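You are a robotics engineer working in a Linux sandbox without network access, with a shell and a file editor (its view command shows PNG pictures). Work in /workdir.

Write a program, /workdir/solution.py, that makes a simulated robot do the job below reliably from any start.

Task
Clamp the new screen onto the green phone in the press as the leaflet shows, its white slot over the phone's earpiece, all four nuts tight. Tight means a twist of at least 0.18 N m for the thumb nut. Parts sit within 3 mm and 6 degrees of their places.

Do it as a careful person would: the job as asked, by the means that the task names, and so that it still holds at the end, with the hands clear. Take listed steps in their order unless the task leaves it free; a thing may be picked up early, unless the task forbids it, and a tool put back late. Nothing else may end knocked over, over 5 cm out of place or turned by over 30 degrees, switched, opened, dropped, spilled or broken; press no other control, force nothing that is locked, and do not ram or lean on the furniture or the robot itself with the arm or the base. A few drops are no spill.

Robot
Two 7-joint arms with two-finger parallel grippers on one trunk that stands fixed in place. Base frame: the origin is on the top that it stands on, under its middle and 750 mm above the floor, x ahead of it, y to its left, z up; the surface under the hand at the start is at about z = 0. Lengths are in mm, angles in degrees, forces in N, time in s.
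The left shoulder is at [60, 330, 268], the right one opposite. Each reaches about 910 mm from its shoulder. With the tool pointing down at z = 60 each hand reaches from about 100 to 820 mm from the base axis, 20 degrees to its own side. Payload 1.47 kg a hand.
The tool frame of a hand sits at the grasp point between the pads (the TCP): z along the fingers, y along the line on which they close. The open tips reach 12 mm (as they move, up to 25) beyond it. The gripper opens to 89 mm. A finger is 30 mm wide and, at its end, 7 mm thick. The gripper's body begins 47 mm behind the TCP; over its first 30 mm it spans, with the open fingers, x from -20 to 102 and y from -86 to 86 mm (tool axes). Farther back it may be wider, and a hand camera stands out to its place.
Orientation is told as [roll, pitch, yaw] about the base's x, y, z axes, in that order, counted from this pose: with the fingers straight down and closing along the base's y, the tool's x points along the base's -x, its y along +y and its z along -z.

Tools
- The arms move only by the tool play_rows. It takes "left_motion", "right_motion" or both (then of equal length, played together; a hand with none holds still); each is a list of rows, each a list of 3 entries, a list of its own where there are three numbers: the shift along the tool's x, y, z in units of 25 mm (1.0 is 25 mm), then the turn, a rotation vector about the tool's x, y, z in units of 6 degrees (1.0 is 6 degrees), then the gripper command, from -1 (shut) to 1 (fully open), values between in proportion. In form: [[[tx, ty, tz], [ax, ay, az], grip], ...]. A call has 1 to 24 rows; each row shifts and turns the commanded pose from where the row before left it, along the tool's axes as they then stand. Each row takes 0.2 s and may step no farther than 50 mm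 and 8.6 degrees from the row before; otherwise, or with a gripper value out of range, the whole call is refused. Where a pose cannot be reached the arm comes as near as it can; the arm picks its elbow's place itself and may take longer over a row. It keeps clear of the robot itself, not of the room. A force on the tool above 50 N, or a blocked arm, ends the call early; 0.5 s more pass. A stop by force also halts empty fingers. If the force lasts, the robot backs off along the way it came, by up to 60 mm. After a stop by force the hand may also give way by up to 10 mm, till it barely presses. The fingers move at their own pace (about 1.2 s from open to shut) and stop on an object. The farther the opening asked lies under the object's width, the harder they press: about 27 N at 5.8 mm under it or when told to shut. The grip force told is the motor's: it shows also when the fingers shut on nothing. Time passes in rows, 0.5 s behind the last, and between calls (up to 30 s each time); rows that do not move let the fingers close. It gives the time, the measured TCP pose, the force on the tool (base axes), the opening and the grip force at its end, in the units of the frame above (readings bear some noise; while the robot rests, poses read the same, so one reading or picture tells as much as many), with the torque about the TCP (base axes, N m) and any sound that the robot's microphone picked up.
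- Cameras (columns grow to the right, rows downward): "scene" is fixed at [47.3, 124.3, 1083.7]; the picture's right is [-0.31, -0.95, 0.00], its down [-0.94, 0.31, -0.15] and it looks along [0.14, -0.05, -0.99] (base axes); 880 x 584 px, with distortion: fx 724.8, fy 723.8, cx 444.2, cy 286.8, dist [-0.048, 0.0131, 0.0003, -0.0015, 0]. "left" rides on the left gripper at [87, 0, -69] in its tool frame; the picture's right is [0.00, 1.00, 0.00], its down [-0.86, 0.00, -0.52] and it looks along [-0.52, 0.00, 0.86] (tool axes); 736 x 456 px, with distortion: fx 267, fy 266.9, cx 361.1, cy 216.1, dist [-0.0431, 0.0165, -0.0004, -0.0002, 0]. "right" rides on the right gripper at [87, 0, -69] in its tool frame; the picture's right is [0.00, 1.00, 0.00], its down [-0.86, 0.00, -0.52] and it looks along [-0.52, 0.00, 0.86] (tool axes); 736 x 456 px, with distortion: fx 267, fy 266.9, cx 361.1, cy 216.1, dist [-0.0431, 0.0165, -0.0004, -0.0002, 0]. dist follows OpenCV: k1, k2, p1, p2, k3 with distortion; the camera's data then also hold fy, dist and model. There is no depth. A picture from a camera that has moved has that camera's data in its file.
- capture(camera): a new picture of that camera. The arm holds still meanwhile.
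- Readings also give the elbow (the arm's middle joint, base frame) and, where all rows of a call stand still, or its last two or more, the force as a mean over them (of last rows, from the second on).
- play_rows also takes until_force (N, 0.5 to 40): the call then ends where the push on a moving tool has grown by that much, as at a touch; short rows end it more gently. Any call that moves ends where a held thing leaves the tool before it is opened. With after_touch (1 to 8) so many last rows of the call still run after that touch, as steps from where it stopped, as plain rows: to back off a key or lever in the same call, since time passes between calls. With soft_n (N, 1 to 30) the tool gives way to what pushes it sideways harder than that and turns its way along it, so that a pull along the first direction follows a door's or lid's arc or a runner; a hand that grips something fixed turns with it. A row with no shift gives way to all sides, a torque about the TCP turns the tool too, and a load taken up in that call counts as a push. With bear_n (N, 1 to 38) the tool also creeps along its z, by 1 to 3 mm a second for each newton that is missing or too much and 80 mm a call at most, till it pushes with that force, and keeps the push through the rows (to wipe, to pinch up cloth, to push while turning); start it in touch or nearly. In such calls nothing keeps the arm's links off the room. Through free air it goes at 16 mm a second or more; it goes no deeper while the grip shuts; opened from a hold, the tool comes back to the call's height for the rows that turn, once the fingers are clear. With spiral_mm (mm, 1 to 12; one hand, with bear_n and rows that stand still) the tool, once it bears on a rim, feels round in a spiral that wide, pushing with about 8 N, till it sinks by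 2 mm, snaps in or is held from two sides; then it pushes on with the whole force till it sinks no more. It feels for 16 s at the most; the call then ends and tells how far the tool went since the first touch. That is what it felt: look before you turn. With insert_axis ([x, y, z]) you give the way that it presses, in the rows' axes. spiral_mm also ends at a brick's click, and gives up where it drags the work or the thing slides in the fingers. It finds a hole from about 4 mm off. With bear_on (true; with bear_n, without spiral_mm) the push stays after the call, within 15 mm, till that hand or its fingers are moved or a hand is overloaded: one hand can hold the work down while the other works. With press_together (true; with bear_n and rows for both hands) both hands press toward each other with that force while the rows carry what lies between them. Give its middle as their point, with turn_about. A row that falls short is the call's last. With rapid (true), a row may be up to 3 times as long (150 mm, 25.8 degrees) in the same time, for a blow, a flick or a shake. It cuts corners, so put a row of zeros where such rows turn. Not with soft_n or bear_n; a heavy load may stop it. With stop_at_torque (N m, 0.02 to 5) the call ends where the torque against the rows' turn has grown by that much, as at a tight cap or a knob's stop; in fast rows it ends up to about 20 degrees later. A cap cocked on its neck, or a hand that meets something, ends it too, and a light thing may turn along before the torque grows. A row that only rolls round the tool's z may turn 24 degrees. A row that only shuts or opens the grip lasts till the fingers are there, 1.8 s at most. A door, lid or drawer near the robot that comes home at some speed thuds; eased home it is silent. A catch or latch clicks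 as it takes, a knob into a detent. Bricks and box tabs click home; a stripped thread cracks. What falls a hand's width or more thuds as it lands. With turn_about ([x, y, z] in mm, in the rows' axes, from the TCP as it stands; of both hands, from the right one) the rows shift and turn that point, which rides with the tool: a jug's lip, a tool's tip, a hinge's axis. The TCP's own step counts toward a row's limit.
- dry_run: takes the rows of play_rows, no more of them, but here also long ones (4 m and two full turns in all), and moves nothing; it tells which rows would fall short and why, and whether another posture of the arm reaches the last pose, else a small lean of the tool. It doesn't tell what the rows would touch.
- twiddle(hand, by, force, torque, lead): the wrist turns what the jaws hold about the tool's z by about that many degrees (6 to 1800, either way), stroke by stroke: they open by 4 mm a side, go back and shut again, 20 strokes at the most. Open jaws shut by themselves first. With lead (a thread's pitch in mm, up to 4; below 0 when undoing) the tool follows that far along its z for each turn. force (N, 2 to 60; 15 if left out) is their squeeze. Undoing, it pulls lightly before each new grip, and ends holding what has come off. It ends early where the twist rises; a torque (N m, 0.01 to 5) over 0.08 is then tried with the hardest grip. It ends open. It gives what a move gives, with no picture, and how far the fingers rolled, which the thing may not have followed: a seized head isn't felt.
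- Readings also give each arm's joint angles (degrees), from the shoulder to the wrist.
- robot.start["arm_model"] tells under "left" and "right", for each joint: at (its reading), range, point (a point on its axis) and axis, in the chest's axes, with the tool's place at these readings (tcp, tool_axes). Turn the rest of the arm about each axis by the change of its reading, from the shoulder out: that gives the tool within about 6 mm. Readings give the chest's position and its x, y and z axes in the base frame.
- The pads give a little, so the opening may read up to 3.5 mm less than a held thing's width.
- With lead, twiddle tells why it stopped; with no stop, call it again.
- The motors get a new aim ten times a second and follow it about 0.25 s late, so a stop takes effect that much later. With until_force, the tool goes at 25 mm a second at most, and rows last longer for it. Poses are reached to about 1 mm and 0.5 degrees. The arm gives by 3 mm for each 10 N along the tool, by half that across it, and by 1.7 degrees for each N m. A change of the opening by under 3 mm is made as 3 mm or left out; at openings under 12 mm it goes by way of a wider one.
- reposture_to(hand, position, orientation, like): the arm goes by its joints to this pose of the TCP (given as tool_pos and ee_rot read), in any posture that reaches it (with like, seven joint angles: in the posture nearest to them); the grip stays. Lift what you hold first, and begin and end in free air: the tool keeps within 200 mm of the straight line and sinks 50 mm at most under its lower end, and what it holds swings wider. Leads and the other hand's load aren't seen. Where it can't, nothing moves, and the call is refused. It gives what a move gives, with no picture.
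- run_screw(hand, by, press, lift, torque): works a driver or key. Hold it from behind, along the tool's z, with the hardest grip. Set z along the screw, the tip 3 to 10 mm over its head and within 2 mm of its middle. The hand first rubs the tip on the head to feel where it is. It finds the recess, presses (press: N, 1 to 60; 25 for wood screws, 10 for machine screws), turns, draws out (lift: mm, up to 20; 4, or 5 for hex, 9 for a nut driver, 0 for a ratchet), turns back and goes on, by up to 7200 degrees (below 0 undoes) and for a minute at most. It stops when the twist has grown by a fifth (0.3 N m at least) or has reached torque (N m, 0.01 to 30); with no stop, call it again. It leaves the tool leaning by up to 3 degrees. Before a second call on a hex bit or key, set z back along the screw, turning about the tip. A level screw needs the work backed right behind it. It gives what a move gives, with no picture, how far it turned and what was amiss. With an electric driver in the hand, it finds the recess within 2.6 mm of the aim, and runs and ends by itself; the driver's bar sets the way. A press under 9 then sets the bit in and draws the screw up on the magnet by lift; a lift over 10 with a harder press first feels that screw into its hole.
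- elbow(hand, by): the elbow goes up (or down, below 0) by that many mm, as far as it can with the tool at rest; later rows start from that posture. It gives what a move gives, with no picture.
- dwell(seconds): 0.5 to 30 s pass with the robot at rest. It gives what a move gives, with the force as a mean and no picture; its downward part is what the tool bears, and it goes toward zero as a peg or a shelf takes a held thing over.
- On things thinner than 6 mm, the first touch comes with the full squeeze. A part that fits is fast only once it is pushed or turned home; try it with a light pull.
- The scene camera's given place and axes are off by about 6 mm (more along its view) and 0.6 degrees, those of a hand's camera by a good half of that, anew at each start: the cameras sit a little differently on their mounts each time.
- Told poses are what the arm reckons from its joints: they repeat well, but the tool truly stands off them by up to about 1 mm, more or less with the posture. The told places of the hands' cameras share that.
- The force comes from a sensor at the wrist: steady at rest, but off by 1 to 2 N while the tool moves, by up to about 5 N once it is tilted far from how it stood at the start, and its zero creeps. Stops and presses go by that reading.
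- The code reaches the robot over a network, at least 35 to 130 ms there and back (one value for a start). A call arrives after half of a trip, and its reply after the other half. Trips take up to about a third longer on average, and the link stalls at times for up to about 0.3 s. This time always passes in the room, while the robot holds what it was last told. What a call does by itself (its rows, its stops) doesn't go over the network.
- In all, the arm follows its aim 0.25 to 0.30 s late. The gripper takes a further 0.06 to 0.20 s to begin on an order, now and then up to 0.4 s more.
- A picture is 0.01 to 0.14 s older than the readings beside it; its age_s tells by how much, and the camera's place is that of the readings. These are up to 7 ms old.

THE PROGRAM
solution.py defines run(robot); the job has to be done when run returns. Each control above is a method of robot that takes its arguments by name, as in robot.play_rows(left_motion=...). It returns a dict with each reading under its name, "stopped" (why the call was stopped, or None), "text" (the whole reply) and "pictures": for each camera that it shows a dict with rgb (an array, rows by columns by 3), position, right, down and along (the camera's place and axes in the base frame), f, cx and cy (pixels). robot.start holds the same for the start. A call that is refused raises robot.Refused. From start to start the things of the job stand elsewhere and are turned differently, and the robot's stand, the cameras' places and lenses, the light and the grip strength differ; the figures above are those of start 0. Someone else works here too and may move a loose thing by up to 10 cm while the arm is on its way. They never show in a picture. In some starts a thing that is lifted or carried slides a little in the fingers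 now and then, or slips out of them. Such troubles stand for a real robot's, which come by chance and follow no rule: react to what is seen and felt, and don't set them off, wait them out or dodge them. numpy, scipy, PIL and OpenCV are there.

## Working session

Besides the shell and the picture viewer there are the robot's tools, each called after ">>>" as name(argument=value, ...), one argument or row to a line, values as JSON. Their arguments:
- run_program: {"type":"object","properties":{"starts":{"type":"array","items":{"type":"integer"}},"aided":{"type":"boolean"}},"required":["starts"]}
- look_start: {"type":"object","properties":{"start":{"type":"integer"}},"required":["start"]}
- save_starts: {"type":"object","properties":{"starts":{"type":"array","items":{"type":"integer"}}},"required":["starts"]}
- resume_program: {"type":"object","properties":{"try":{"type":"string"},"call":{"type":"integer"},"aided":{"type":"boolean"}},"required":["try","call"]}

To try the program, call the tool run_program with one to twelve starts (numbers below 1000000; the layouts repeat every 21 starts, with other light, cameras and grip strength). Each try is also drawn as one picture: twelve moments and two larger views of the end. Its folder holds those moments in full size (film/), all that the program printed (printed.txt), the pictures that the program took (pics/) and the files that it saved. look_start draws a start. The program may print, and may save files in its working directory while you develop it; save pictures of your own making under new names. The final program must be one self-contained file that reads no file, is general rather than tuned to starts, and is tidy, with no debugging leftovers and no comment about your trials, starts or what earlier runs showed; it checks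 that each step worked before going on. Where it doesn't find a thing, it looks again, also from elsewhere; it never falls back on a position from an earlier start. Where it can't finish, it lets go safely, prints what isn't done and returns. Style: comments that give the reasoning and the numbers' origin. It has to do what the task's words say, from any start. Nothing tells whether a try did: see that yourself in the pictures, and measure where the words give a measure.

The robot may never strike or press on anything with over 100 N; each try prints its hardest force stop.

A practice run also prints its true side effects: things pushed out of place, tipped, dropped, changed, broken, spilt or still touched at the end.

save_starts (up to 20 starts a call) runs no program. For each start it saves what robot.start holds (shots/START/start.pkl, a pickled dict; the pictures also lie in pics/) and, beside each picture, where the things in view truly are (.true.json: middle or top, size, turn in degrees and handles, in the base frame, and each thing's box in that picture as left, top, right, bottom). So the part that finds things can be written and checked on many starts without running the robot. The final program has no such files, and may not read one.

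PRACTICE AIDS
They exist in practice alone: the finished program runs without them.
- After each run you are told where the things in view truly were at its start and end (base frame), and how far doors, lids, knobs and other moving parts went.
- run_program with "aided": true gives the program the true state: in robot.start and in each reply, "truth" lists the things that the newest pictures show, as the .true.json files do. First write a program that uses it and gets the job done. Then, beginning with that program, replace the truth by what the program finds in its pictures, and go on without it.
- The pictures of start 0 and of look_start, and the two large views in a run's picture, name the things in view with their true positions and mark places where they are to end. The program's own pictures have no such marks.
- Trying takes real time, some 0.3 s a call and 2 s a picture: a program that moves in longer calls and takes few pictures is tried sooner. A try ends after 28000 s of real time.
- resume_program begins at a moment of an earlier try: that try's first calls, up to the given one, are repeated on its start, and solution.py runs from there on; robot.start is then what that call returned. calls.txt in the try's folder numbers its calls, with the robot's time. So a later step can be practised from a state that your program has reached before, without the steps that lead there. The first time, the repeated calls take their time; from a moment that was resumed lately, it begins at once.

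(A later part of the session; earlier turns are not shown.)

```bash
cd /workdir; cat src/d_*.py src/e_*.py
```

```text
# --------------------------------------------------------------------------------------
# Finding parts: colour gives places, silhouettes give the rough pose, edges the fine one.
# --------------------------------------------------------------------------------------

COLOUR = {'press': 'teal', 'stop': 'yellow', 'pad': 'red', 'phone': 'grey', 'screen': 'grey',
          'plate': 'grey', 'bar': 'blue', 'washer': 'white', 'nut': 'yellow'}
# The screen lies on a stand and the washers on a rail, unless they have fallen; all else lies on the table.
LEVELS = {'screen': (12.0, 0.0), 'washer': (10.0, 0.0)}
# The part of the table that the arms reach, as (x from, x to, y from, y to).
TABLE = (-40.0, 660.0, -680.0, 780.0)


def grid(box, step, z=0.0):
    x, y = np.meshgrid(np.arange(box[0], box[1], step), np.arange(box[2], box[3], step), indexing='ij')
    return np.dstack([x, y, np.full(x.shape, z)])


def learn_wood(mount, views):
    """Most of the table in front of the robot is bare, so the median tint there is the wood's."""
    points = grid((0, 470, -450, 550), 10)
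    tints = []
    for view in views:
        pixels = view.pixels(points)
        tints.append(sample(view.tints, pixels)[sample(view.open_view, pixels) > 0.99])
    mount.wood = np.median(np.concatenate(tints), 0).astype(np.float32)


def top_view(views, names, box, step, z, masks=()):
    """The colours at the height z as seen from above. Near and steep views count most; glare, the
    arms and all that is far off that height show elsewhere in each view and are outvoted."""
    points = grid(box, step, z)
    total, sums = 1e-12, dict.fromkeys(names, 0.0)
    for view in views:
        pixels, ray = view.pixels(points), place_of(view.pose) - points
        weight = sample(view.open_view * (1 - view.cover(masks)), pixels) * (ray[..., 2] / norm(ray)) ** 2 / norm(ray) ** 2
        total = total + weight
        for name in names:
            sums[name] = sums[name] + weight * sample(view.colour(name), pixels)
    return {name: (sums[name] / total).astype(np.float32) for name in names}


def spots(image, wood, box, step, size, count, rim=6.0):
    """The best places, as (merit, x, y, yaw), for a patch of that size with wood round it.

    The size is a length and a width, or a diameter.
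    """
    half = int((np.hypot(*np.resize(size, 2)) / 2 + rim) / step) + 2
    x, y = np.mgrid[-half:half + 1, -half:half + 1] * step
    yaws = range(0, 180, 5) if len(size) == 2 else (0,)
    merits = []
    for yaw in np.radians(yaws):
        along, across = x * np.cos(yaw) + y * np.sin(yaw), y * np.cos(yaw) - x * np.sin(yaw)
        out = (np.maximum(abs(along) - size[0] / 2, abs(across) - size[1] / 2) if len(size) == 2
               else np.hypot(x, y) - size[0] / 2)
        inside, around = out < -1, (out > 1.5) & (out < 1.5 + rim)
        # Other things round it count half as much against it as its own colour does.
        merits.append(cv2.filter2D(image, -1, inside / inside.sum())
                      - cv2.filter2D((image + 1 - wood) / 2, -1, around / around.sum()))
    best, which = np.max(merits, 0), np.argmax(merits, 0)
    peaks = np.argwhere((best == ndimage.maximum_filter(best, int(1.5 * min(size) / step))) & (best > 0.25))
    found = [(best[i, j], box[0] + i * step, box[2] + j * step, yaws[which[i, j]]) for i, j in peaks]
    return sorted(found, reverse=True)[:count]


class Silhouette:
    """Tells for many poses of a part how well its outline covers its colour in one view."""

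    def __init__(self, view, kind, pose, others=(), room=20.0):
        self.view, self.camera, self.shape = view, view.pose, SHAPES[kind]
        self.corners = np.concatenate(self.shape.corners)
        self.cuts = np.cumsum([len(corners) for corners in self.shape.corners])[:-1]
        near = apply(pose, self.corners)[:, None] + room * np.r_[np.eye(3), -np.eye(3)]
        pixels = view.pixels(near).reshape(-1, 2)
        self.origin, far = pixels.min(0).clip(-300, 1000), pixels.max(0).clip(-300, 1000)
        # Some 100 pixels across are enough for a rough pose, and keep the search quick.
        self.step = max(0.7, (far - self.origin).max() / 110)
        patch = self.origin + grid((0, far[1] - self.origin[1] + 1, 0, far[0] - self.origin[0] + 1),
                                   self.step)[..., 1::-1]
        shown = view.open_view * (1 - view.cover(others)) if others else view.open_view
        self.shown = sample(shown, patch)
        self.votes = self.shown * (2 * sample(view.colour(COLOUR[kind]), patch) - 1)
        self.area = max(self.mask(pose).sum(), 1)

    def mask(self, pose):
        mask = np.zeros(self.votes.shape, np.uint8)
        pixels = (self.view.pixels(apply(pose, self.corners), self.camera) - self.origin) / self.step
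        for piece in np.split(pixels, self.cuts):
            fill(mask, piece)
        return mask

    def merit(self, pose):
        return self.votes[self.mask(pose) > 0].sum() / self.area

    def match(self, pose):
        """The share of the part's colour inside its outline less that just outside: 1 at best."""
        mask = self.mask(pose)
        around = cv2.dilate(mask, np.ones((7, 7), np.uint8)) > cv2.dilate(mask, np.ones((3, 3), np.uint8))
        inside, outside = (self.votes[where].sum() / max(self.shown[where].sum(), 1) for where in (mask > 0, around))
        return (inside - outside) / 2


def climb(merit, pose, steps, halvings=3):
    """Improves a pose by trying the given steps (each a twist, in its own axes) to and fro."""
    best, steps = merit(pose), np.array(steps, float)
    for _ in range(halvings):
        for _ in range(8):
            before = best
            for step in np.r_[steps, -steps]:
                value = merit(pose @ twist(step))
                if value > best:
                    best, pose = value, pose @ twist(step)
            if best == before:
                break
        steps = steps / 2
    return best, pose


def best_views(views, pose, count=4):
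    """The views that show a place nearest and most from above."""
    point = place_of(pose)
    showing = [view for view in views if sample(view.open_view, view.pixels(point)[None, None])[0, 0] > 0.5]
    return sorted(showing, key=lambda view: norm(place_of(view.pose) - point))[:count]


def fit_edges(kind, pose, views, others=(), spread=(3, 3, 0, 0, 0, 4), reaches=(3, 2, 1.5, 1.5)):
    """The pose near the given one that the edges ask for, and how well they agree with it."""
    sights = [Sight(view, SHAPES[kind], pose, others) for view in views]
    pose = nudged(pose, adjust(sights, lambda x: [(nudged(pose, x), None)] * len(sights), spread, reaches))
    return pose, agreement(sights, pose)


def fit_facing(kind, pose, views, others=(), spread=(3, 3, 0, 0, 0, 4)):
    """Like fit_edges, but tells the ends of the phone and the screen apart, which takes a fitted pose."""
    pose, edges = fit_edges(kind, pose, views, others, spread)
    if kind in ('phone', 'screen') and heading(kind, pose, views) < 0:
        return fit_edges(kind, pose @ turn(z=180), views, others, spread)
    return pose, edges


def fit_lying(kind, pose, views, others=(), any_yaw=False):
    """Fits a part that lies level near `pose`; gives its pose and a grade from 0 to 1."""
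    views = best_views(views, pose)
    if not views:
        return pose, 0.0
    outlines = [Silhouette(view, kind, pose, others) for view in views]

    def merit(pose):
        return sum(outline.merit(pose) for outline in outlines)

    middle = shift(-5, -5) if kind == 'stop' else np.eye(4)
    seeds = [pose]
    if any_yaw and kind == 'stop':
        seeds = sorted((pose @ turn(z=yaw) @ inverse(middle) for yaw in range(0, 360, 20)), key=merit)[-4:]
    steps = [(3, 0, 0, 0, 0, 0), (0, 3, 0, 0, 0, 0)]
    if kind not in ('nut', 'washer'):
        steps.append((0, 0, 0, 0, 0, 10 if kind == 'stop' else 3))
    pose = max((climb(merit, seed, steps) for seed in seeds), key=lambda pair: pair[0])[1]
    # Until the cameras are calibrated, their pictures disagree by more than edges can bridge.
    if views[0].mount.known:
        pose, edges = fit_facing(kind, pose, views, others)
    else:
        pose, edges = pose @ turn(z=180 * (kind in ('phone', 'screen') and heading(kind, pose, views) < 0)), 1.0
    colour = np.mean([outline.match(pose) for outline in outlines])
    return pose, max(colour, 0) ** 2 * edges


def patch_means(views, image, pose, outline, z):
    """The mean of image(view) over the middle of an oblong on a part, for each view that shows it."""
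    spread = np.linspace(0.2, 0.8, 5)
    low, high = outline.min(0), outline.max(0)
    points = apply(pose, at_height(low + (high - low) * list(itertools.product(spread, spread)), z))
    means = []
    for view in views:
        pixels = view.pixels(points)[None]
        shown = sample(view.open_view, pixels)
        means.append((sample(image(view), pixels) * shown).sum() / shown.sum() if shown.mean() > 0.6 else np.nan)
    return np.array(means)


def face_match(kind, pose, views):
    """How much the upper face looks like that kind's, from 0 to 1."""
    def share(name, outline, pick=np.median):
        means = patch_means(views, lambda view: view.colour(name), pose, outline, HEIGHT[kind])
        return pick(means[means >= 0]) if (means >= 0).any() else 0.0

    if kind == 'phone':
        return max(share('orange', BATTERY), share('dark', oblong(4, 50, at=(49.5, 0)))) * share('light', PANEL)
    if kind == 'plate':
        return min(share('light', oblong(16, 50, at=(x, 0))) for x in (-56, -32, 0, 32, 56)) ** 2
    # Glass glares in some views, but not in all.
    return share('dark', oblong(100, 50), max)


def heading(kind, pose, views):
    """Above 0 if the phone's earpiece or the screen's slot is at the pose's +x end, below 0 if not.

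    Both are pale strips on black: the number is by how much such a strip stands out from both of
    its sides at this end rather than at the other, as a logarithm of the light.
    """
    def strip(end):
        middle, *sides = (np.log(0.004 + patch_means(views, lambda view: view.light[..., 1].copy(), end,
                                                     oblong(1.5, 18, at=(x, 0)), HEIGHT[kind]))
                          for x in (57.8, 52.0, 63.0))
        rise = middle - np.maximum(*sides)
        return max(rise[rise == rise], default=0.0)
    return max(strip(pose), 0) - max(strip(pose @ turn(z=180)), 0)


SIZES = {'teal': (190, 130), 'red': (132, 62), 'grey': (132, 62), 'blue': (124, 24), 'yellow': (27,), 'white': (20,)}


def candidates(kinds, views, box=TABLE, others=(), step=2.0):
    """All places in the box that look like one of these kinds, as (grade, kind, pose), best first."""
    names = {COLOUR[kind] for kind in kinds}
    top = top_view(views, names | {'wood'}, box, step, 9.0)
    found = []
    for name in names:
        for _, x, y, yaw in spots(top[name], top['wood'], box, step, SIZES[name], 12 if len(SIZES[name]) == 1 else 6):
            rivals = []
            for kind, level in ((kind, level) for kind in COLOUR if COLOUR[kind] == name for level in LEVELS.get(kind, (0,))):
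                pose, grade = fit_lying(kind, upright(x, y, yaw, level), views, others, True)
                if name == 'grey':
                    grade *= face_match(kind, pose, best_views(views, pose))
                rivals.append((grade, kind, pose))
            found.append(max(rivals, key=lambda rival: rival[0]))
    return sorted((entry for entry in found if entry[1] in kinds), key=lambda entry: -entry[0])


def choose(found, wanted, standing=(), least=0.15):
    """The best candidates, as many of each kind as `wanted` says, and none on another or on a standing thing."""
    chosen = []
    for grade, kind, pose in sorted(found, key=lambda entry: entry[1] != 'press'):
        above = place_of(pose)[None] * (1, 1, 0)
        if (grade > least and sum(kind == taken for taken, _ in chosen) < wanted[kind] and not hidden_by(
                [*standing, *((SHAPES[k], p) for k, p in chosen)], above[0] + (0, 0, 500), above + (0, 0, 0.5)).any()):
            chosen.append((kind, pose))
    return chosen


# The directions, in a part's own axes, that can point up once it has tumbled and come to rest: the faces of
# its hull that have its weight over them. The other parts are too flat to stay on anything but a face.
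RESTS = {'nut': ((0, 0, 1), (0, 0, -1), (1, 0, 0), (1, 0, 1)),
         'stop': ((0, 0, 1), (0, 0, -1), (1, 0, 0), (0, 1, 0), (-1, 0, 0), (0, -1, 0), (1, 1, 0), (-16, 7, 0), (7, -16, 0))}


def fit_fallen(kind, places, views, others, alike):
    """Fits a part that may have fallen, as (grade, pose): it lies at one of the places in any attitude, or
    is propped up near them. `alike` are those of the other things that have its colour."""
    views = best_views(views, places[0])
    outlines = [Silhouette(view, kind, places[0], alike, 30) for view in views]

    def merit(pose):
        return sum(outline.merit(pose) for outline in outlines)

    rough, steps = [], np.diag((3, 3, 3, 8, 8, 8) if kind in RESTS else (3, 3, 3, 6, 3, 3))
    for place, rest in itertools.product(places, (lying(kind, up) for up in RESTS.get(kind, [(0, 0, 1)]))):
        def merit_at(place, rest=rest):
            return merit(place @ rest)
        for seed in sorted((place @ turn(z=yaw) for yaw in range(0, 360, 20)), key=merit_at)[-2:]:
            value, seed = climb(merit_at, seed, steps[[0, 1, 5]])
            rough.append((value, seed @ rest))
    fits = []
    for _, pose in sorted(rough, key=lambda pair: -pair[0])[:6]:
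        level, level_edges = fit_facing(kind, pose, views, others)
        free, free_edges = fit_facing(kind, climb(merit, pose, steps)[1], views, others, (3, 3, 3, 6, 6, 4))
        # With all six numbers free a fit is less sure, so it has to be clearly different and better.
        same = abs(free[2, 3] - level[2, 3]) < 2.5 and free[2, :3] @ level[2, :3] > np.cos(np.radians(4))
        fits += [(level_edges, level), (0.9 * free_edges * (not same), free)]
    return max(fits, key=lambda fit: fit[0])


def calibrate(mounts, views, things, reaches):
    """Fits the cameras' mounts and the places of things, each a (kind, pose), to all views at once.

    The spreads are those of the robot's description: a camera sits some mm and a third of a
    degree off its told place, more along its view, and an arm stands off by up to a millimetre.
    """
    sights = [(k, Sight(view, SHAPES[kind], pose)) for k, (kind, pose) in enumerate(things)
              for view in views if view.within(view.pixels(place_of(pose)))]
    sights = [(k, sight) for k, sight in sights if sight.share > 0.6]
    first = 9 * len(mounts)

    def state(x):
        return ({mount: (mount.arm @ shift(*x[9 * i + 6:9 * i + 9]), mount.camera @ twist(x[9 * i:9 * i + 6]))
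                 for i, mount in enumerate(mounts)},
                [pose @ upright(*x[first + 3 * k:first + 3 * k + 3]) for k, (_, pose) in enumerate(things)])

    def poses(x):
        fitted, places = state(x)
        cameras = {view: fitted[view.mount][0] @ view.told @ fitted[view.mount][1] for view in views}
        return [(places[k], cameras[sight.view]) for k, sight in sights]

    spread = [4, 4, 7, 0.5, 0.5, 0.5, 0.7, 0.7, 0.7] * len(mounts) + [5, 5, 5] * len(things)
    fitted, places = state(adjust([sight for _, sight in sights], poses, spread, reaches))
    for mount in mounts:
        mount.arm, mount.camera = fitted[mount]
        mount.known = True
    return [(kind, pose) for (kind, _), pose in zip(things, places)]


# --------------------------------------------------------------------------------------
# The room that is free: a map of heights over the table.
# --------------------------------------------------------------------------------------

CELL = 2.0
CELLS = grid(TABLE, CELL)
# What can't be seen over counts as this tall: the leaflet's top, the tallest thing within reach.
TALL = 265.0
# The camera mast, measured in the pictures: a round foot and a pole. Between them a plate points
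# ahead and overhangs the table; a map can't hold that, so it is kept as a box, grown by 5 mm.
MAST = (Shape().solid(prism(disc(98), 0, 90)).solid(prism(oblong(70, 32, at=(-22, 0)), 0, TALL))
        .solid(prism(oblong(190, 52, at=(-18, 2)), 0, 0.1)))
OVERHANG = np.array([(-118, -29, 85), (82, 33, 110)])
# An arm's foot: a thin flange under a column. As dry_run tells, the robot keeps its fingers 85 mm from a
# column's axis from 31 mm up; only tips that reach in under that get nearer.
FOOT = Shape().solid(prism(disc(128), 0, 14)).solid(prism(disc(96), 0, TALL))
COLUMNS, BERTH, BERTH_FROM = ((60, 330), (60, -330)), 87.0, 29.0


def cells_of(points):
    return (points[..., :2] - (TABLE[0], TABLE[2])) / CELL


def stamp(heights, things):
    """A copy of the map with the things, each a (shape, pose), standing on it."""
    heights = heights.copy()
    for shape, pose in things:
        for corners in shape.corners:
            points, mask = apply(pose, corners), np.zeros(heights.shape, np.uint8)
            fill(mask, cells_of(points)[:, ::-1])
            np.maximum(heights, mask * np.float32(points[:, 2].max()), out=heights)
    return heights


def carve(views, things):
    """The heights of whatever else stands on the table, the things being known.

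    A point is free if views see bare wood or a known thing through it. This errs on the tall side.
    """
    clear = []
    for view in views:
        bare = np.maximum(view.colour('wood') > 0.8, cv2.dilate(view.cover(things), np.ones((7, 7))))
        # Small patches don't count: print and shiny metal can have the wood's colour too.
        clear.append(view.open_view * cv2.morphologyEx(bare, cv2.MORPH_OPEN, np.ones((11, 11))))
    levels = (2, 20, 32, 46, 62, 80, 100, 125, 155, 190, 225, TALL)
    heights, solid = np.zeros(CELLS.shape[:2], np.float32), True
    for low, high in zip(levels, levels[1:]):
        votes = sum(sample(image, view.pixels(CELLS + (0, 0, low))) for view, image in zip(views, clear))
        solid = solid & (votes < (0.9 if low == levels[0] else 1.9))
        heights[solid] = high
    return heights


def lean_leaflets(heights):
    """Cuts the leaflets down to their true shape: from a long straight foot they lean back at 60 degrees."""
    x = CELLS[:, 0, 0]
    deep = ndimage.minimum_filter1d(heights > 0, 40, axis=0, origin=-20) & (x > 400)[:, None]
    front = np.where(deep.any(0), x[deep.argmax(0)], 0)
    usual = ndimage.median_filter(front, 101)
    runs, count = ndimage.label((abs(front - usual) <= 6) & (front > 410))
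    for run in range(1, count + 1):
        columns = np.flatnonzero(runs == run)
        if len(columns) * CELL > 100:
            span = slice(max(columns[0] - 8, 0), columns[-1] + 9)
            foot = front[columns].min()
            heights[x >= foot, span] = np.minimum(8 + np.tan(np.radians(60)) * (x[x >= foot, None] - foot), TALL)
    return heights


def open_ends(heights):
    """Where the wood ends along a straight line right across the map, the table ends. A hand may
    reach out over that edge, though nothing can be laid down there."""
    taken = (heights[30:280] > 0).mean(0)
    for side in (1, -1):
        for column in np.flatnonzero((taken[::side][3:] > 0.97) & (taken[::side][:-3] < 0.3)) + 3:
            beyond = heights[:, ::side][:, column - 3:column + 45]
            beyond[beyond == TALL] = 0.1
    return heights


def widen(heights, by):
    size = 2 * int(np.ceil(by / CELL)) + 1
    return cv2.dilate(heights, cv2.getStructuringElement(cv2.MORPH_ELLIPSE, (size, size)))


def lattice(xs, ys, zs):
    return np.array(list(itertools.product(xs, ys, zs)), float)


@functools.lru_cache(maxsize=None)
def hand_points(opening):
    """Points on the fingers' ends, and on the rest of the hand and the wrist, in the tool frame."""
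    tips, rest = [], []
    for k, (low, high) in enumerate(finger_sections(opening)):
        for share in (0, 0.25, 0.5, 0.75, 1) if k == 1 else (0, 0.5):
            half, inner, outer, z = np.add(low, share * np.subtract(high, low))
            ys = np.linspace(inner, outer, 2 if share % 0.5 else 3 if k < 2 else 4)
            (tips if k < 2 else rest).append(lattice(np.linspace(-half, half, 7 if k < 2 and share in (0, 0.5) else 3), np.r_[ys, -ys], [z]))
    rest.append(lattice(np.linspace(-36, 36, 5), np.linspace(-52, 52, 7), (-47, -100, -150)))
    rest.append(lattice(np.linspace(50, 104, 4), (-22, 0, 22), (-50, -95)))
    rest += [at_height(disc(84, sides=12), z) for z in (-190, -230, -270)]
    return np.concatenate(tips), np.concatenate(rest)


def underside(kind):
    """Points on a part, near enough to each other that no stud on the widened map gets between them."""
    corners = np.concatenate(SHAPES[kind].corners)
    low, high = corners.min(0), corners.max(0)
    return lattice(*(np.linspace(a, b, int((b - a) / 18) + 2) for a, b in zip(low, high)))


# From this far behind a grasp the camera sees all of a part between the fingers.
HOVER = 75.0


class Room:
    """Tells how far a hand is from what stands on the table."""

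    def __init__(self, heights):
        self.bare, self.near, self.wide = heights, widen(heights, 3), widen(heights, 10)

    def headroom(self, heights, points, poses, duck=False, fingers=False):
        """For each pose, how far the points stay above the map; below 0 they are in something.

        Only what ducks may be under the overhang or a column's berth: all else has to be free to go straight up.
        """
        places = points @ np.swapaxes(poses[:, :3, :3], 1, 2) + poses[:, None, :3, 3]
        cells = np.clip(cells_of(places).round().astype(int), 0, np.array(heights.shape) - 1)
        covered = ((places > OVERHANG[0]) & (places < OVERHANG[1]))[..., :3 if duck else 2].all(-1)
        ground = np.maximum(heights[cells[..., 0], cells[..., 1]], covered * OVERHANG[1, 2])
        for x, y in COLUMNS if fingers else ():
            ground[(np.hypot(places[..., 0] - x, places[..., 1] - y) < BERTH) & (places[..., 2] > BERTH_FROM * duck)] = TALL
        return (places[..., 2] - ground).min(1)

    def fits(self, poses, width, play, tight=False):
        """Whether a hand can come along its fingers to these poses and close on that width from so much
        play on each side: the fingers closely, the rest with room."""
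        (tips, rest), (closing, _) = hand_points(round(width + 2 * play)), hand_points(round(width + play))
        free = np.ones(len(poses), bool)
        for back in (0, 5, 10, 18, 30, 45, 60, HOVER):
            way, duck = backed(poses[free], back), back < HOVER
            free[free] = ((self.headroom(self.bare if tight else self.near, np.r_[tips, closing], way, duck, True) > -0.5)
                          & (self.headroom(self.near if tight else self.wide, rest, way, duck) > 4))
        return free

    def clearance(self, poses, opening, load=np.zeros((0, 3)), closely=False):
        """The headroom of a travelling hand, with the points of its load."""
        heights, (tips, rest) = self.bare if closely else self.wide, hand_points(round(opening))
        return np.minimum(self.headroom(heights, tips, poses, fingers=True), self.headroom(heights, np.r_[rest, load], poses))
```

```bash
cd /workdir; cat src/f_*.py src/g_*.py
```

```text
# --------------------------------------------------------------------------------------
# The arms: their postures, and moving them.
# --------------------------------------------------------------------------------------

class Setback(Exception):
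    """A step didn't work out; the job looks again and goes on from what it finds."""


class OutOfReach(Setback):
    """The arm can't do what was planned; nothing has changed on the table."""


class PressMoved(Setback):
    """The press isn't where it was last seen."""


# Balls that stand for an arm: 2 for its column, 5 from the shoulder to the elbow, 4 on to the wrist, and
# 7 in the tool frame for the hand. Their radii give the distances that the robot keeps, as dry_run tells them.
HAND_BALLS = np.array([(0, 0, -240), (0, 0, -165), (0, 41, -75), (0, -41, -75), (87, 0, -70), (0, 22, 0), (0, -22, 0)])
RADII = np.array([63, 63, 63, 55, 55, 60, 65, 65, 65, 62, 80, 82, 75, 48, 48, 22, 25, 25])


class Links:
    """An arm's kinematics from the robot's own model, for many postures at once."""

    def __init__(self, model, chest):
        self.at, self.range = np.array(model['at']), np.array(model['range'])
        self.axes = unit(np.array(model['axis'])) @ chest[:3, :3].T
        self.points = apply(chest, model['point'])
        self.tool = chest @ frame(model['tcp'], np.array(model['tool_axes']).T)
        self.cross = np.cross(np.eye(3), self.axes[:, None])
        self.shoulder = self.points[0]

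    def forward(self, joints):
        """The tool's poses, and a point on each joint's axis with that axis."""
        angles = np.radians(joints - self.at)[..., None, None]
        turns = np.eye(3) + np.sin(angles) * self.cross + (1 - np.cos(angles)) * (self.cross @ self.cross)
        rotation, offset = np.tile(np.eye(3), (len(joints), 1, 1)), np.zeros((len(joints), 3))
        points, axes = [], []
        for k, point in enumerate(self.points):
            points.append(rotation @ point + offset)
            axes.append(rotation @ self.axes[k])
            rotation = rotation @ turns[:, k]
            offset = points[-1] - rotation @ point
        poses = np.tile(np.eye(4), (len(joints), 1, 1))
        poses[:, :3, :3], poses[:, :3, 3] = rotation, offset
        return poses @ self.tool, np.stack(points, 1), np.stack(axes, 1)

    def solve(self, goals, joints, rounds):
        """Moves each posture to its goal by the least joint motion; also tells which got there."""
        low, high = self.range[:, 0] + 3, self.range[:, 1] - 3
        for done in range(rounds + 1):
            poses, points, axes = self.forward(joints)
            # A radian of the tool's turn counts as 250 mm, the length of the hand from the wrist.
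            turning = Rotation.from_matrix(goals[:, :3, :3] @ np.swapaxes(poses[:, :3, :3], 1, 2)).as_rotvec()
            error = np.c_[goals[:, :3, 3] - poses[:, :3, 3], 250 * turning]
            if done == rounds or norm(error).max() < 1:
                return joints, norm(error) < 2
            effect = np.concatenate([np.cross(axes, poses[:, None, :3, 3] - points), 250 * axes], 2)
            for _ in range(2):
                square = np.swapaxes(effect, 1, 2) @ effect + 100 * np.eye(6)
                step = np.degrees(effect @ np.linalg.solve(square, error[..., None]))[..., 0]
                # A joint that is at its limit and would go on is left out, and the others try again.
                effect = effect * ~((joints <= low) & (step < 0) | (joints >= high) & (step > 0))[..., None]
            joints = np.clip(joints + step / np.maximum(abs(step).max(1, keepdims=True) / 30, 1), low, high)

    def balls(self, joints):
        """The centres of the balls that stand for the arm; see RADII."""
        poses, points, _ = self.forward(joints)
        column = np.broadcast_to(self.shoulder - np.outer((180, 90), (0, 0, 1)), (len(joints), 2, 3))
        upper = np.linspace(points[:, 1], points[:, 2], 5, axis=1)
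        fore = np.linspace(points[:, 3], points[:, 4], 5, axis=1)[:, 1:]
        hand = poses[:, None, :3, 3] + HAND_BALLS @ np.swapaxes(poses[:, :3, :3], 1, 2)
        return np.concatenate([column, upper, fore, hand], 1)

    def gap(self, joints, strangers):
        """How far each posture keeps the arm from itself and from the strangers, which are balls too."""
        balls = self.balls(joints)
        own = norm(balls[:, 9:, None] - balls[:, None, :6]) - RADII[9:, None] - RADII[:6]
        other = norm(balls[:, 4:, None] - strangers[:, :3]) - RADII[4:, None] - strangers[:, 3]
        return np.minimum(own.min((1, 2)), other.min((1, 2)))

    def strain(self, joints, strangers):
        """How awkward each posture is: 0 for a relaxed one, infinite for one that isn't clear."""
        gap = self.gap(joints, strangers)
        margin = np.minimum(joints - self.range[:, 0], self.range[:, 1] - joints)
        strain = ((ramp(margin, 25, 0) ** 2).sum(1) * 2 + ramp(gap, 25, 0) ** 2 * 5
                  + (joints[:, 2] / 90) ** 2 + (joints[:, 4] / 120) ** 2 + 3 * ramp(joints[:, 5], 15, 0)
                  # Nearly stretched out, the arm can't lift straight up.
                  + 3 * ramp(joints[:, 3], 45, 20))
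        return np.where(gap > 0, strain, np.inf)

    def postures(self, goals, strangers):
        """The easiest posture for each goal, and its strain."""
        # Seeds: the plain posture and, for goals near the arm's own foot, the elbow swung to either
        # side; each with the hand at three turns.
        kinds = np.array([(0, 0, 0, 120, 0, 60), (30, -25, -30, 160, -20, 45), (-30, -25, 30, 160, 20, 45)], float)
        goals = np.array(goals)
        away = goals[:, :3, 3] - self.shoulder
        bearing = np.degrees(np.arctan2(away[:, 1], away[:, 0])) * self.axes[0, 2]
        near = norm(away[:, :2]) < 260
        tries = [(k, np.r_[seed[0] + bearing[k], seed[1:], roll]) for k in np.flatnonzero(norm(away[:, :2]) < 900)
                 for seed in (kinds if near[k] else kinds[:1]) for roll in (-120, 0, 120)]
        best, least = np.zeros((len(goals), 7)), np.full(len(goals), np.inf)
        if tries:
            owners, seeds = map(np.array, zip(*tries))
            joints, reached = self.solve(goals[owners], seeds, 25)
            for k, posture, strain in zip(owners, joints, np.where(reached, self.strain(joints, strangers), np.inf)):
                if strain < least[k]:
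                    best[k], least[k] = posture, strain
        return best, least


# The pole that carries the scene camera leans back from the mast's plate; as balls (x, y, z, radius).
POLE = np.linspace((-2, 0, 104, 35), (-110, 0, 583, 35), 12)


class Arm:
    """One arm and its camera. `aim` is the pose that the robot was last told, as well as it is known."""

    def __init__(self, robot, side, readings):
        self.robot, self.side, self.readings = robot, side, readings
        chest = frame(readings['chest position'], np.array(readings['chest axes']).T)
        self.links, self.mount = Links(readings['arm_model'][side], chest), Mount()
        self.skew, self.asked = np.eye(4), OPEN
        self.aim = self.pose
        # Parked, the hand is out to its own side, far enough for the upper arm to stand straight up.
        self.outward = 1 if side == 'left' else -1
        self.rest = upright(*self.links.shoulder[:2] + (260, 370 * self.outward), 180 + 55 * self.outward, TALL + 75) @ DOWN
        self.rest_posture = self.links.postures([self.rest], POLE)[0]
        self.strangers = POLE
        self.parked = False

    def reading(self, name):
        return self.readings[f'{self.side}_{name}']

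    @property
    def pose(self):
        return self.mount.arm @ tool_pose(self.reading('tool_pos'), self.reading('ee_rot')) @ self.skew

    @property
    def joints(self):
        return np.array(self.reading('joint angles'))

    @property
    def opening(self):
        return self.reading('gripper_width')

    def call(self, tool, **arguments):
        """Moves by one of the robot's tools; tells why it stopped early or was refused, if so."""
        self.parked = False
        try:
            self.readings.update(getattr(self.robot, tool)(**arguments))
        except self.robot.Refused as refusal:
            self.readings['stopped'] = f'refused: {refusal}'
        return self.readings['stopped']

    def look(self):
        view = View(self.robot.capture(camera=self.side)['pictures'][self.side], self.mount, self.opening)
        # The camera's told pose and the tool's differ by some tenths of a mm. Parts are measured
        # from the camera, so the tool is reckoned from there too.
        change = inverse(self.pose) @ view.tool
        self.skew, self.aim = self.skew @ change, self.aim @ change
        return view

    def rows(self, poses, step, turn_step):
        rows, here = [], self.aim
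        for pose in poses:
            distance, angle = apart(here, pose)
            count = int(max(distance / step, angle / turn_step)) + 1
            for there in [blend(here, pose, k / count) for k in range(1, count + 1)]:
                motion, here = untwist(inverse(here) @ there), there
                rows.append([(motion[:3] / 25).tolist(), (motion[3:] / 6).tolist(), 2 * self.asked / OPEN - 1])
        return rows

    def play(self, rows, **options):
        for first in range(0, len(rows), 24):
            stopped = self.call('play_rows', **{f'{self.side}_motion': rows[first:first + 24]}, **options)
            if stopped:
                self.aim = self.pose
                return stopped
        return None

    def attempt(self, *poses, step=30.0, **options):
        """Goes through the poses in straight lines; tells whether it got to the last."""
        if self.play(self.rows(poses, step, 8.0), **options):
            return False
        distance, angle = apart(poses[-1], self.pose)
        reached = distance < 4 and angle < 2
        # Each move lands with a scatter of some 0.4 mm that doesn't last, so only half of a miss is believed.
        self.aim = blend(poses[-1], self.pose, 0.5) if reached else self.pose
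        return reached

    def move(self, *poses, **options):
        # After a call that has pressed on something, the robot's aim may lie off its pose; one miss shows by how much.
        if not (self.attempt(*poses, **options) or not self.readings['stopped'] and self.attempt(poses[-1], **options)):
            raise Setback(f'the {self.side} hand did not get where it should ({self.readings["stopped"]})')

    def press(self, poses, force, **options):
        """Goes through the poses while the tool bears along its fingers with that force."""
        self.play(self.rows(poses, 4, 8), bear_n=force, **options)
        self.aim = self.pose

    def roll_left(self):
        """How far the wrist can still roll about the tool's z, the way that screws a nut on."""
        way = np.sign(self.links.axes[6] @ self.links.tool[:3, 2])
        return (way * (self.links.range[6] - self.joints[6])).max() - 5

    def can_follow(self, poses):
        """The robot's own word on whether its rows get through these poses from here."""
        poses = [poses[k] for k in np.unique(np.linspace(0, len(poses) - 1, 24).round().astype(int))]
        try:
            return 'short' not in self.robot.dry_run(**{f'{self.side}_motion': self.rows(poses, 1e3, 1e3)})['text']
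        except self.robot.Refused:
            return False

    def set_opening(self, opening):
        self.asked = float(np.clip(opening, 0, OPEN))
        if abs(self.opening - self.asked) > 1:
            self.play(self.rows([self.aim], 1, 1))

    def swing(self, posture, pose=None):
        """Goes to a posture by the joints. The robot strays at most 200 mm from the straight line and
        50 mm under it, so a swing that comes near those bounds is made in halves."""
        way = self.links.forward(np.linspace(self.joints, posture, 21))[0]
        places = way[:, :3, 3]
        if (norm(places - np.linspace(places[0], places[-1], 21)).max() > 130
                or places[:, 2].min() < places[[0, -1], 2].min() - 30):
            return self.swing((self.joints + posture) / 2) and self.swing(posture, pose)
        pose = way[-1] if pose is None else pose
        told = inverse(self.mount.arm) @ pose @ inverse(self.skew)
        stopped = self.call('reposture_to', hand=self.side, position=place_of(told).tolist(),
                            orientation=roll_pitch_yaw(told).tolist(), like=posture.tolist())
        self.aim = self.pose
        if stopped and stopped.startswith('refused'):
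            # Rows may come nearer to the other arm than a swing may.
            return self.attempt(*way[2:-1:2], pose, step=45)
        return not stopped and apart(pose, self.pose)[0] < 10

    def approaches(self, goals):
        """The easiest posture for each goal, and its strain there or on the way in."""
        postures, strains = self.links.postures(goals, self.strangers)
        behind, reached = self.links.solve(backed(goals, HOVER), postures, 8)
        return postures, np.maximum(strains, np.where(reached, self.links.strain(behind, self.strangers), np.inf))

    def drawn_in(self, pose):
        """The pose moved to where the arm turns freely: 340 mm from the shoulder, ahead of the mast,
        and over all that stands."""
        away = (place_of(pose) - self.links.shoulder) * (1, 1, 0)
        bearing = self.outward * max(self.outward * np.degrees(np.arctan2(away[1], away[0])), -50)
        return at_least(frame(apply(turn(z=bearing), (340, 0, 0)) - away) @ pose, TALL + 75)

    def routes(self, goal, posture, room):
        """Free ways to over a goal, as (poses, postures): direct and low ones first, then high and drawn-in ones."""
        for first, last, drawn_in in ((110, 110, 0), (170, 110, 0), (170, 170, 0), (110, 110, 1), (170, 170, 1),
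                                      (240, 240, 1), (TALL + 75, TALL + 75, 0), (TALL + 75, 110, 1), (110, TALL + 75, 1)):
            start, end = at_least(self.aim, first), at_least(goal, last)
            stations = [start, self.drawn_in(start), self.drawn_in(end), end] if drawn_in else [start, end]
            seeds = np.repeat([self.joints, posture], len(stations) // 2, 0)
            postures, reached = self.links.solve(np.array(stations), seeds, 20)
            way = np.concatenate([np.linspace(a, b, 30) for a, b in zip(postures, postures[1:])])
            # Between its ends the swing may differ from this guess, and is given more room.
            spare = np.minimum(np.sin(np.linspace(0, np.pi, len(way))) * 5, 1)
            if (reached.all() and (self.links.gap(way, self.strangers) > 15 * spare - 15).all()
                    and (room.clearance(self.links.forward(way)[0], self.opening) >= 30 * spare).all()):
                yield stations, postures

    def travel(self, goal, posture, room):
        """Takes the empty hand to a pose. A way that the robot gives up is planned anew from where it ended."""
        for skip in (0, 1, 3, 5):
< truncated lines 273-277 >
...rt(stations[-1], goal)[0] < 2 or self.attempt(goal, step=45)):
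                    return
        raise OutOfReach(f'there is no free way for the {self.side} hand')

    def park(self, room):
        if not self.parked:
            self.travel(self.rest, self.rest_posture[0], room)
            self.parked = True


# --------------------------------------------------------------------------------------
# Plans: which hand takes a part, by which grasp, and along which way it is carried.
# --------------------------------------------------------------------------------------

WIDTH = {'stop': 32, 'pad': 62, 'phone': 64, 'screen': 61, 'plate': 62, 'bar': 24, 'washer': 20, 'nut': 28}
# How high the fingertips are over a part's underside. The screen and the washers are so thin that
# the tips reach past them, beside the stand and the rail.
TIPS = {'stop': 4.0, 'pad': 1.5, 'phone': 1.5, 'screen': -1.5, 'plate': 2.0, 'bar': 2.5, 'washer': -1.5, 'nut': 4.0}
# The fingers close on the middle of a part's sides, or of a nut's rim.
GRIP_HEIGHT = {**{kind: height / 2 for kind, height in HEIGHT.items()}, 'nut': 11.0}
# A carried part stays this high: over every loose thing (19 mm), and over the studs at the press.
CARRY, OVER_STUDS = 28.0, STUD_TOP + 9
# The height at which a part that comes down first meets the press: a peg, the stops or the studs.
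ENTRY = {'stop': PEG_TOP, **dict.fromkeys(('pad', 'phone', 'screen', 'plate'), BASE_TOP + HEIGHT['stop']),
         **dict.fromkeys(('bar', 'washer', 'nut'), STUD_TOP)}
# The studs are M8, and a nut that is set on one stands this far over its seat.
PITCH, THREAD = 1.25, 8.5


class Part:
    def __init__(self, kind, pose):
        self.kind, self.pose = kind, pose
        # `fast` is for the screen that has been rubbed into its rim, and for a nut that has proved tight.
        self.seat, self.relays, self.fast = None, 0, False

    @property
    def thing(self):
        return SHAPES[self.kind], self.pose


Grasp = collections.namedtuple('Grasp', 'tool width cost plain')
Pick = collections.namedtuple('Pick', 'cost key grasp opening posture')
Plan = collections.namedtuple('Plan', 'cost key arm part grasp opening posture goal seat')


def drop_gap(kind):
    """Tips that reach past a thin part stop short of what it is laid on, and it falls the rest."""
    return {'screen': 4.0, 'washer': 2.0}.get(kind, 0.0)


def tipped(pose):
    """Whether a part lies on its side or its head; from under 40 degrees a nut falls back on its foot."""
    return pose[2, 2] < np.cos(np.radians(40))


def on_support(kind, pose):
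    return kind in LEVELS and abs(pose[2, 3] - LEVELS[kind][0]) < 0.01 and lean_of(pose) < 0.1


def lowest_tip(tips, width):
    """The height of the fingers' lowest corner, `tips` being the pose of the point between their ends."""
    return apply(tips, at_height(oblong(30, width + 15), 0))[:, 2].min()


def pinches(kind, pose, rail_yaw):
    """Where the fingers can close on a part, as (x, y, bearing, width, cost, the leans allowed) in its own frame."""
    # A leaning pad holds a thin part by one corner only.
    most = 60 if HEIGHT[kind] > 10 else 30 if HEIGHT[kind] > 5 else 0
    leans = range(-most, most + 1, 15)
    if kind == 'stop':
        # In line with an arm, from its end to the socket's outer face; across the corners; and across an
        # arm's end, where the fingers have to keep off the other arm: set back, or leaning in from outside.
        return [(-3.5, -8, 90, 32, 0, leans), (-8, -3.5, 0, 32, 0, leans),
                (-4, -4, 45, 33.9, 1, leans), (-11.5, -11.5, 135, 35.4, 1.5, leans),
                (-3.5, -27, 0, 9, 2.5, (0,)), (-27, -3.5, 90, 9, 2.5, (0,)),
                (-3.5, -19, 0, 9, 1, (45, 60)), (-19, -3.5, 90, 9, 1, (-45, -60))]
    if kind not in ('washer', 'nut'):
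        return [(x, 0, 90, WIDTH[kind], abs(x) / 12, leans) for x in (0, 10, -10, 25, -25, 42, -42, 56, -56)]
    level = np.degrees(np.arctan2(pose[2, 1], pose[2, 0])) + 90
    if lean_of(pose) > 40:
        bearings = [level]
    elif on_support(kind, pose):
        bearings = [rail_yaw - yaw_of(pose) + 90]
    else:
        bearings = np.arange(0, 180, 30) + level * (lean_of(pose) > 4)
    return [(0, 0, bearing, WIDTH[kind], 0, leans) for bearing in bearings]


def finger_places(kind, width, lean, room):
    """Where the tips can be, as (aside, depth, cost), from a point on the part that is `room` over the floor."""
    if not lean:
        # Taken by its upper half or with the fingers set aside, a part needs less room, but may slide less before it falls.
        deep = GRIP_HEIGHT[kind] - TIPS[kind]
        return ([(0, deep, 0)] + [(0, GRIP_HEIGHT[kind] - HEIGHT[kind] / 2, 1.5)] * int(HEIGHT[kind] > 6)
                + [(aside, deep, 2) for aside in (10, -10) if kind in ('stop', 'nut', 'washer') and width > 10])
    # Leaning about the closing axis keeps the pads flat on the part, but lowers one corner of the tips. That
    # corner goes under the point, so that the point is well within the pads; or, to save room, it stays behind.
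    sine, cosine = np.sin(np.radians(abs(lean))), np.cos(np.radians(lean))
    depth = min(5, room / (sine + cosine))
    return ([(np.sign(lean) * max(15 - (room - depth * cosine) / sine, 0), depth, abs(lean) / 12)] * (width > 10)
            + [(0, 0, abs(lean) / 12 + 1)] * (kind == 'stop'))


def grasps(kind, pose, rail_yaw):
    """The tool's poses in the part's frame. Only plain ones, square to a level part, are sure enough
    for the press; the others are for getting a part out of a tight place or back on its feet."""
    floor = max(lowest_point(kind, pose), 0) + (TIPS[kind] if on_support(kind, pose) else np.clip(TIPS[kind], 0.7, 1.5))
    found = []
    for (x, y, bearing, width, cost, leans), way in itertools.product(pinches(kind, pose, rail_yaw), (1, -1)):
        closing = way * (pose @ turn(z=bearing))[:3, 0]
        down = -pose[:3, 2] * np.sign(pose[2, 2]) if lean_of(pose) < 40 else unit(closing * closing[2] - (0, 0, 1))
        pinch = frame(apply(pose, (x, y, GRIP_HEIGHT[kind])), np.c_[np.cross(closing, down), closing, down])
        for lean in way * np.array(leans) if abs(closing[2]) < 0.65 and (len(leans) > 2 or not tipped(pose)) else ():
            for aside, depth, extra in finger_places(kind, width, lean, pinch[2, 3] - floor):
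                tips = pinch @ turn(y=lean) @ shift(aside, 0, depth)
                tips = raised(tips, max(floor - lowest_tip(tips, width), 0))
                # Raised clear of the table, the pads must still cover a third of the part's sides.
                if (inverse(tips) @ pinch)[2, 3] < HEIGHT[kind] / 6:
                    plain = abs(x) < 28 and bearing % 90 * (kind == 'stop') == 0 and lean == aside == 0 and pose[2, 2] > 0.998
                    found.append(Grasp(inverse(pose) @ tips @ shift(z=-tip_reach(width)), width, cost + extra, plain))
    return found


def pick_options(arm, part, room, rail_yaw, plain):
    """The grasps that the arm can make, the easiest first."""
    open_grasps = {k: grasp for k, grasp in enumerate(grasps(part.kind, part.pose, rail_yaw)) if grasp.plain or not plain}
    fitting = []
    # The fingers come in with 6 mm of play on each side, or with less where neighbours are close.
    for (play, cost), width in itertools.product(((6, 0), (3, 1.5), (2, 4)), {grasp.width for grasp in open_grasps.values()}):
        keys = [k for k, grasp in open_grasps.items() if grasp.width == width]
        tools = np.reshape([part.pose @ open_grasps[k].tool for k in keys], (-1, 4, 4))
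        for k in itertools.compress(keys, room.fits(tools, width, play, tight=play < 3)):
            grasp = open_grasps.pop(k)
            fitting.append((grasp.cost + cost, k, grasp, width + 2 * play))
    if not fitting:
        return []
    postures, strains = arm.approaches(np.array([part.pose @ grasp.tool for _, _, grasp, _ in fitting]))
    spot = tuple((place_of(part.pose) // 20).tolist())
    return sorted((Pick(cost + strain, (arm.side, spot, k, plain), grasp, opening, posture)
                   for (cost, k, grasp, opening), posture, strain in zip(fitting, postures, strains) if strain < np.inf),
                  key=lambda pick: pick.cost)


def pair_up(arm, part, picks, goals_for, room, seated):
    """Plans that join each pick with those of its goals, each a (seat, part's pose, cost), that the same hand can reach."""
    pairs = [(pick, goal) for pick in picks for goal in goals_for(pick.grasp)]
    tools = np.array([raised(pose, drop_gap(part.kind) * seated) @ pick.grasp.tool for pick, (_, pose, _) in pairs])
    widths, free = np.array([pick.grasp.width for pick, _ in pairs]), np.zeros(len(pairs), bool)
    for width in set(widths):
        free[widths == width] = room.fits(tools[widths == width], width, 5, tight=seated)
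    fitting = np.flatnonzero(free)
    if not len(fitting):
        return []
    # Many pairs end in the same pose of the tool.
    _, first, same = np.unique(tools[fitting].reshape(-1, 16).round(2), axis=0, return_index=True, return_inverse=True)
    postures, strains = arm.approaches(tools[fitting][first])
    return [Plan(pick.cost + cost + strains[k] + norm(place_of(pose) - place_of(part.pose)) / 500
                 + abs(postures[k, 6] - pick.posture[6]) / 300 + 0.5 * arm.parked,
                 pick.key, arm, part, pick.grasp, pick.opening, pick.posture, pose, seat)
            for (pick, (seat, pose, cost)), k in zip((pairs[i] for i in fitting), same.ravel()) if strains[k] < np.inf]


def find_way(plan, room):
    """The tool's poses from a plan's grasp to straight over its goal; or None.

    The way is as low as the room allows, so that a part that slips doesn't fall far.
    """
    arm, width, start, end = plan.arm, plan.grasp.width, plan.part.pose @ plan.grasp.tool, plan.goal @ plan.grasp.tool
    load, shares = apply(inverse(plan.grasp.tool), underside(plan.part.kind)), np.linspace(0, 1, 49)
    last_height = CARRY if plan.seat is None else ENTRY[plan.part.kind] + 9
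    # A hand that has ducked under something first backs out.
    backing = np.array([backed(start, by) for by in np.linspace(0, HOVER, 11)])
    backing = backing[:1 + np.argmax(room.clearance(backing, width, load, closely=True) > -20)]
    start = backing[-1]
    yaw = yaw_of(end @ inverse(start))
    rest = untwist(inverse(turn(z=yaw) @ start) @ end) * (0, 0, 0, 1, 1, 1)
    line = place_of(end) - place_of(start)
    aside = unit(np.cross((0, 0, 1), line))
    ways = []
    # The hand turns the short or the long way round, at any stage of a straight or a bowed way.
    for total, (early, late), bow in itertools.product((yaw, yaw - np.copysign(360, yaw)),
                                                       ((0, 1), (0.4, 1), (0, 0.6), (0.35, 0.65)),
                                                       (0, 70, -70, 150, -150, 260, -260)):
        turned = ramp(shares, early, late)
        poses = np.tile(np.eye(4), (len(shares), 1, 1))
        poses[:, :3, :3] = (Rotation.from_rotvec(np.outer(turned, (0, 0, total)), degrees=True).as_matrix() @ start[:3, :3]
                            @ Rotation.from_rotvec(np.outer(turned, rest[3:]), degrees=True).as_matrix())
        poses[:, :3, 3] = place_of(start) + np.outer(shares, line) + np.outer(4 * bow * shares * (1 - shares), aside)
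        lowest = (poses[:, 2, :3] @ load.T).min(1) + poses[:, 2, 3]
        run = np.r_[0, norm(np.diff(poses[:, :2, 3], axis=0)).cumsum()]
        # Where the part starts from, it may be closer to things than it is allowed to come on its way.
        need = 8 - room.clearance(poses, width, load)
        need[run < 12] = 8 - room.clearance(poses[run < 12], width, load, closely=True)
        heights = poses[:, 2, 3] + np.maximum(need, CARRY - lowest)
        heights[-1] = max(heights[-1], poses[-1, 2, 3] + last_height - lowest[-1])
        heights = (ndimage.maximum_filter1d(heights, 3) - abs(run[:, None] - run)).max(1)
        lowest, poses[:, 2, 3] = lowest + heights - poses[:, 2, 3], heights
        if lowest.max() < 190:
            ways.append((run[-1] / 300 + abs(total) / 180 + lowest.mean() / 15 + lowest.max() / 60 + (late - early < 1) / 10, poses))
    if not ways:
        return None
    costs, ways = map(np.array, zip(*sorted(ways, key=lambda way: way[0])))
    # Follow each way with the joints, from the grasp to the part's goal.
    joints, worst = np.tile(plan.posture, (len(ways), 1)), np.zeros(len(ways))
    for poses in [*np.swapaxes(ways, 0, 1)[::2], np.tile(end, (len(ways), 1, 1))]:
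        joints, reached = arm.links.solve(poses, joints, 4)
        worst = np.maximum(worst, np.where(reached, arm.links.strain(joints, arm.strangers), np.inf))
    best = (costs + worst).argmin()
    if worst[best] == np.inf:
        return None
    kept = [*backing[1:], ways[best, 0]]
    for pose, following in zip(ways[best, 1:], ways[best, 2:]):
        distance, angle = apart(kept[-1], following)
        if distance > 28 or angle > 7.5:
            kept.append(pose)
    return kept + [ways[best, -1]]


def layings(part, grasp, as_it_is):
    """The attitudes, each with a cost, in which to let go of a part on the table.

    The hand turns a tipped part about the closing axis, by a quarter turn at most: from its head to its
    side, or from its side to its foot. It needn't go quite all the way, as the part falls the rest.
    """
    up, own_z = part.pose[2, :3], np.array((0, 0, 1))
    side = np.cross(own_z, grasp.tool[:3, 1])
    if not tipped(part.pose):
        ups = [(own_z, 0)]
    elif as_it_is:
        ups = [(up, 0)]
    elif up[2] < -0.7:
        ups = [(way * side - np.tan(np.radians(short)) * own_z, short / 12) for way in (1, -1) for short in (0, 14)]
    else:
        ups = [(own_z + np.tan(np.radians(short)) * np.sign(up @ side) * side, short / 12) for short in (0, 14, 28)]
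    for up, cost in ups:
        pose = lying(part.kind, up)
        # Where a fingertip touches first, the part drops the rest.
        drop = max(0.7 - lowest_tip(pose @ grasp.tool @ shift(z=tip_reach(grasp.width)), grasp.width), 0)
        if drop < 5 and lean_of(pose @ grasp.tool) < 63 and (pose @ grasp.tool)[2, 2] < 0:
            yield raised(pose, drop), cost + drop / 4 * tipped(part.pose)


def free_spots(kind, heights, start, end, shoulders):
    """Places on bare wood with room for a part and the fingers, those with the least detour first.

    They keep 280 mm from the shoulders: nearer to its own foot, an arm has to contort itself.
    """
    free = ((ndimage.distance_transform_edt(heights <= 0) * CELL > WIDTH[kind] / 2 + 22)
            & (ndimage.distance_transform_edt(heights <= STUD_TOP) * CELL > 100))
    spots = CELLS[free][:, :2]
    spots = spots[np.all([norm(spots - shoulder[:2]) > 280 for shoulder in shoulders], 0)]
    spots = spots[np.argsort(norm(spots - start[:2, 3]) + norm(spots - end[:2, 3]))]
    while len(spots):
        yield spots[0]
        spots = spots[norm(spots - spots[0]) > 45]
```

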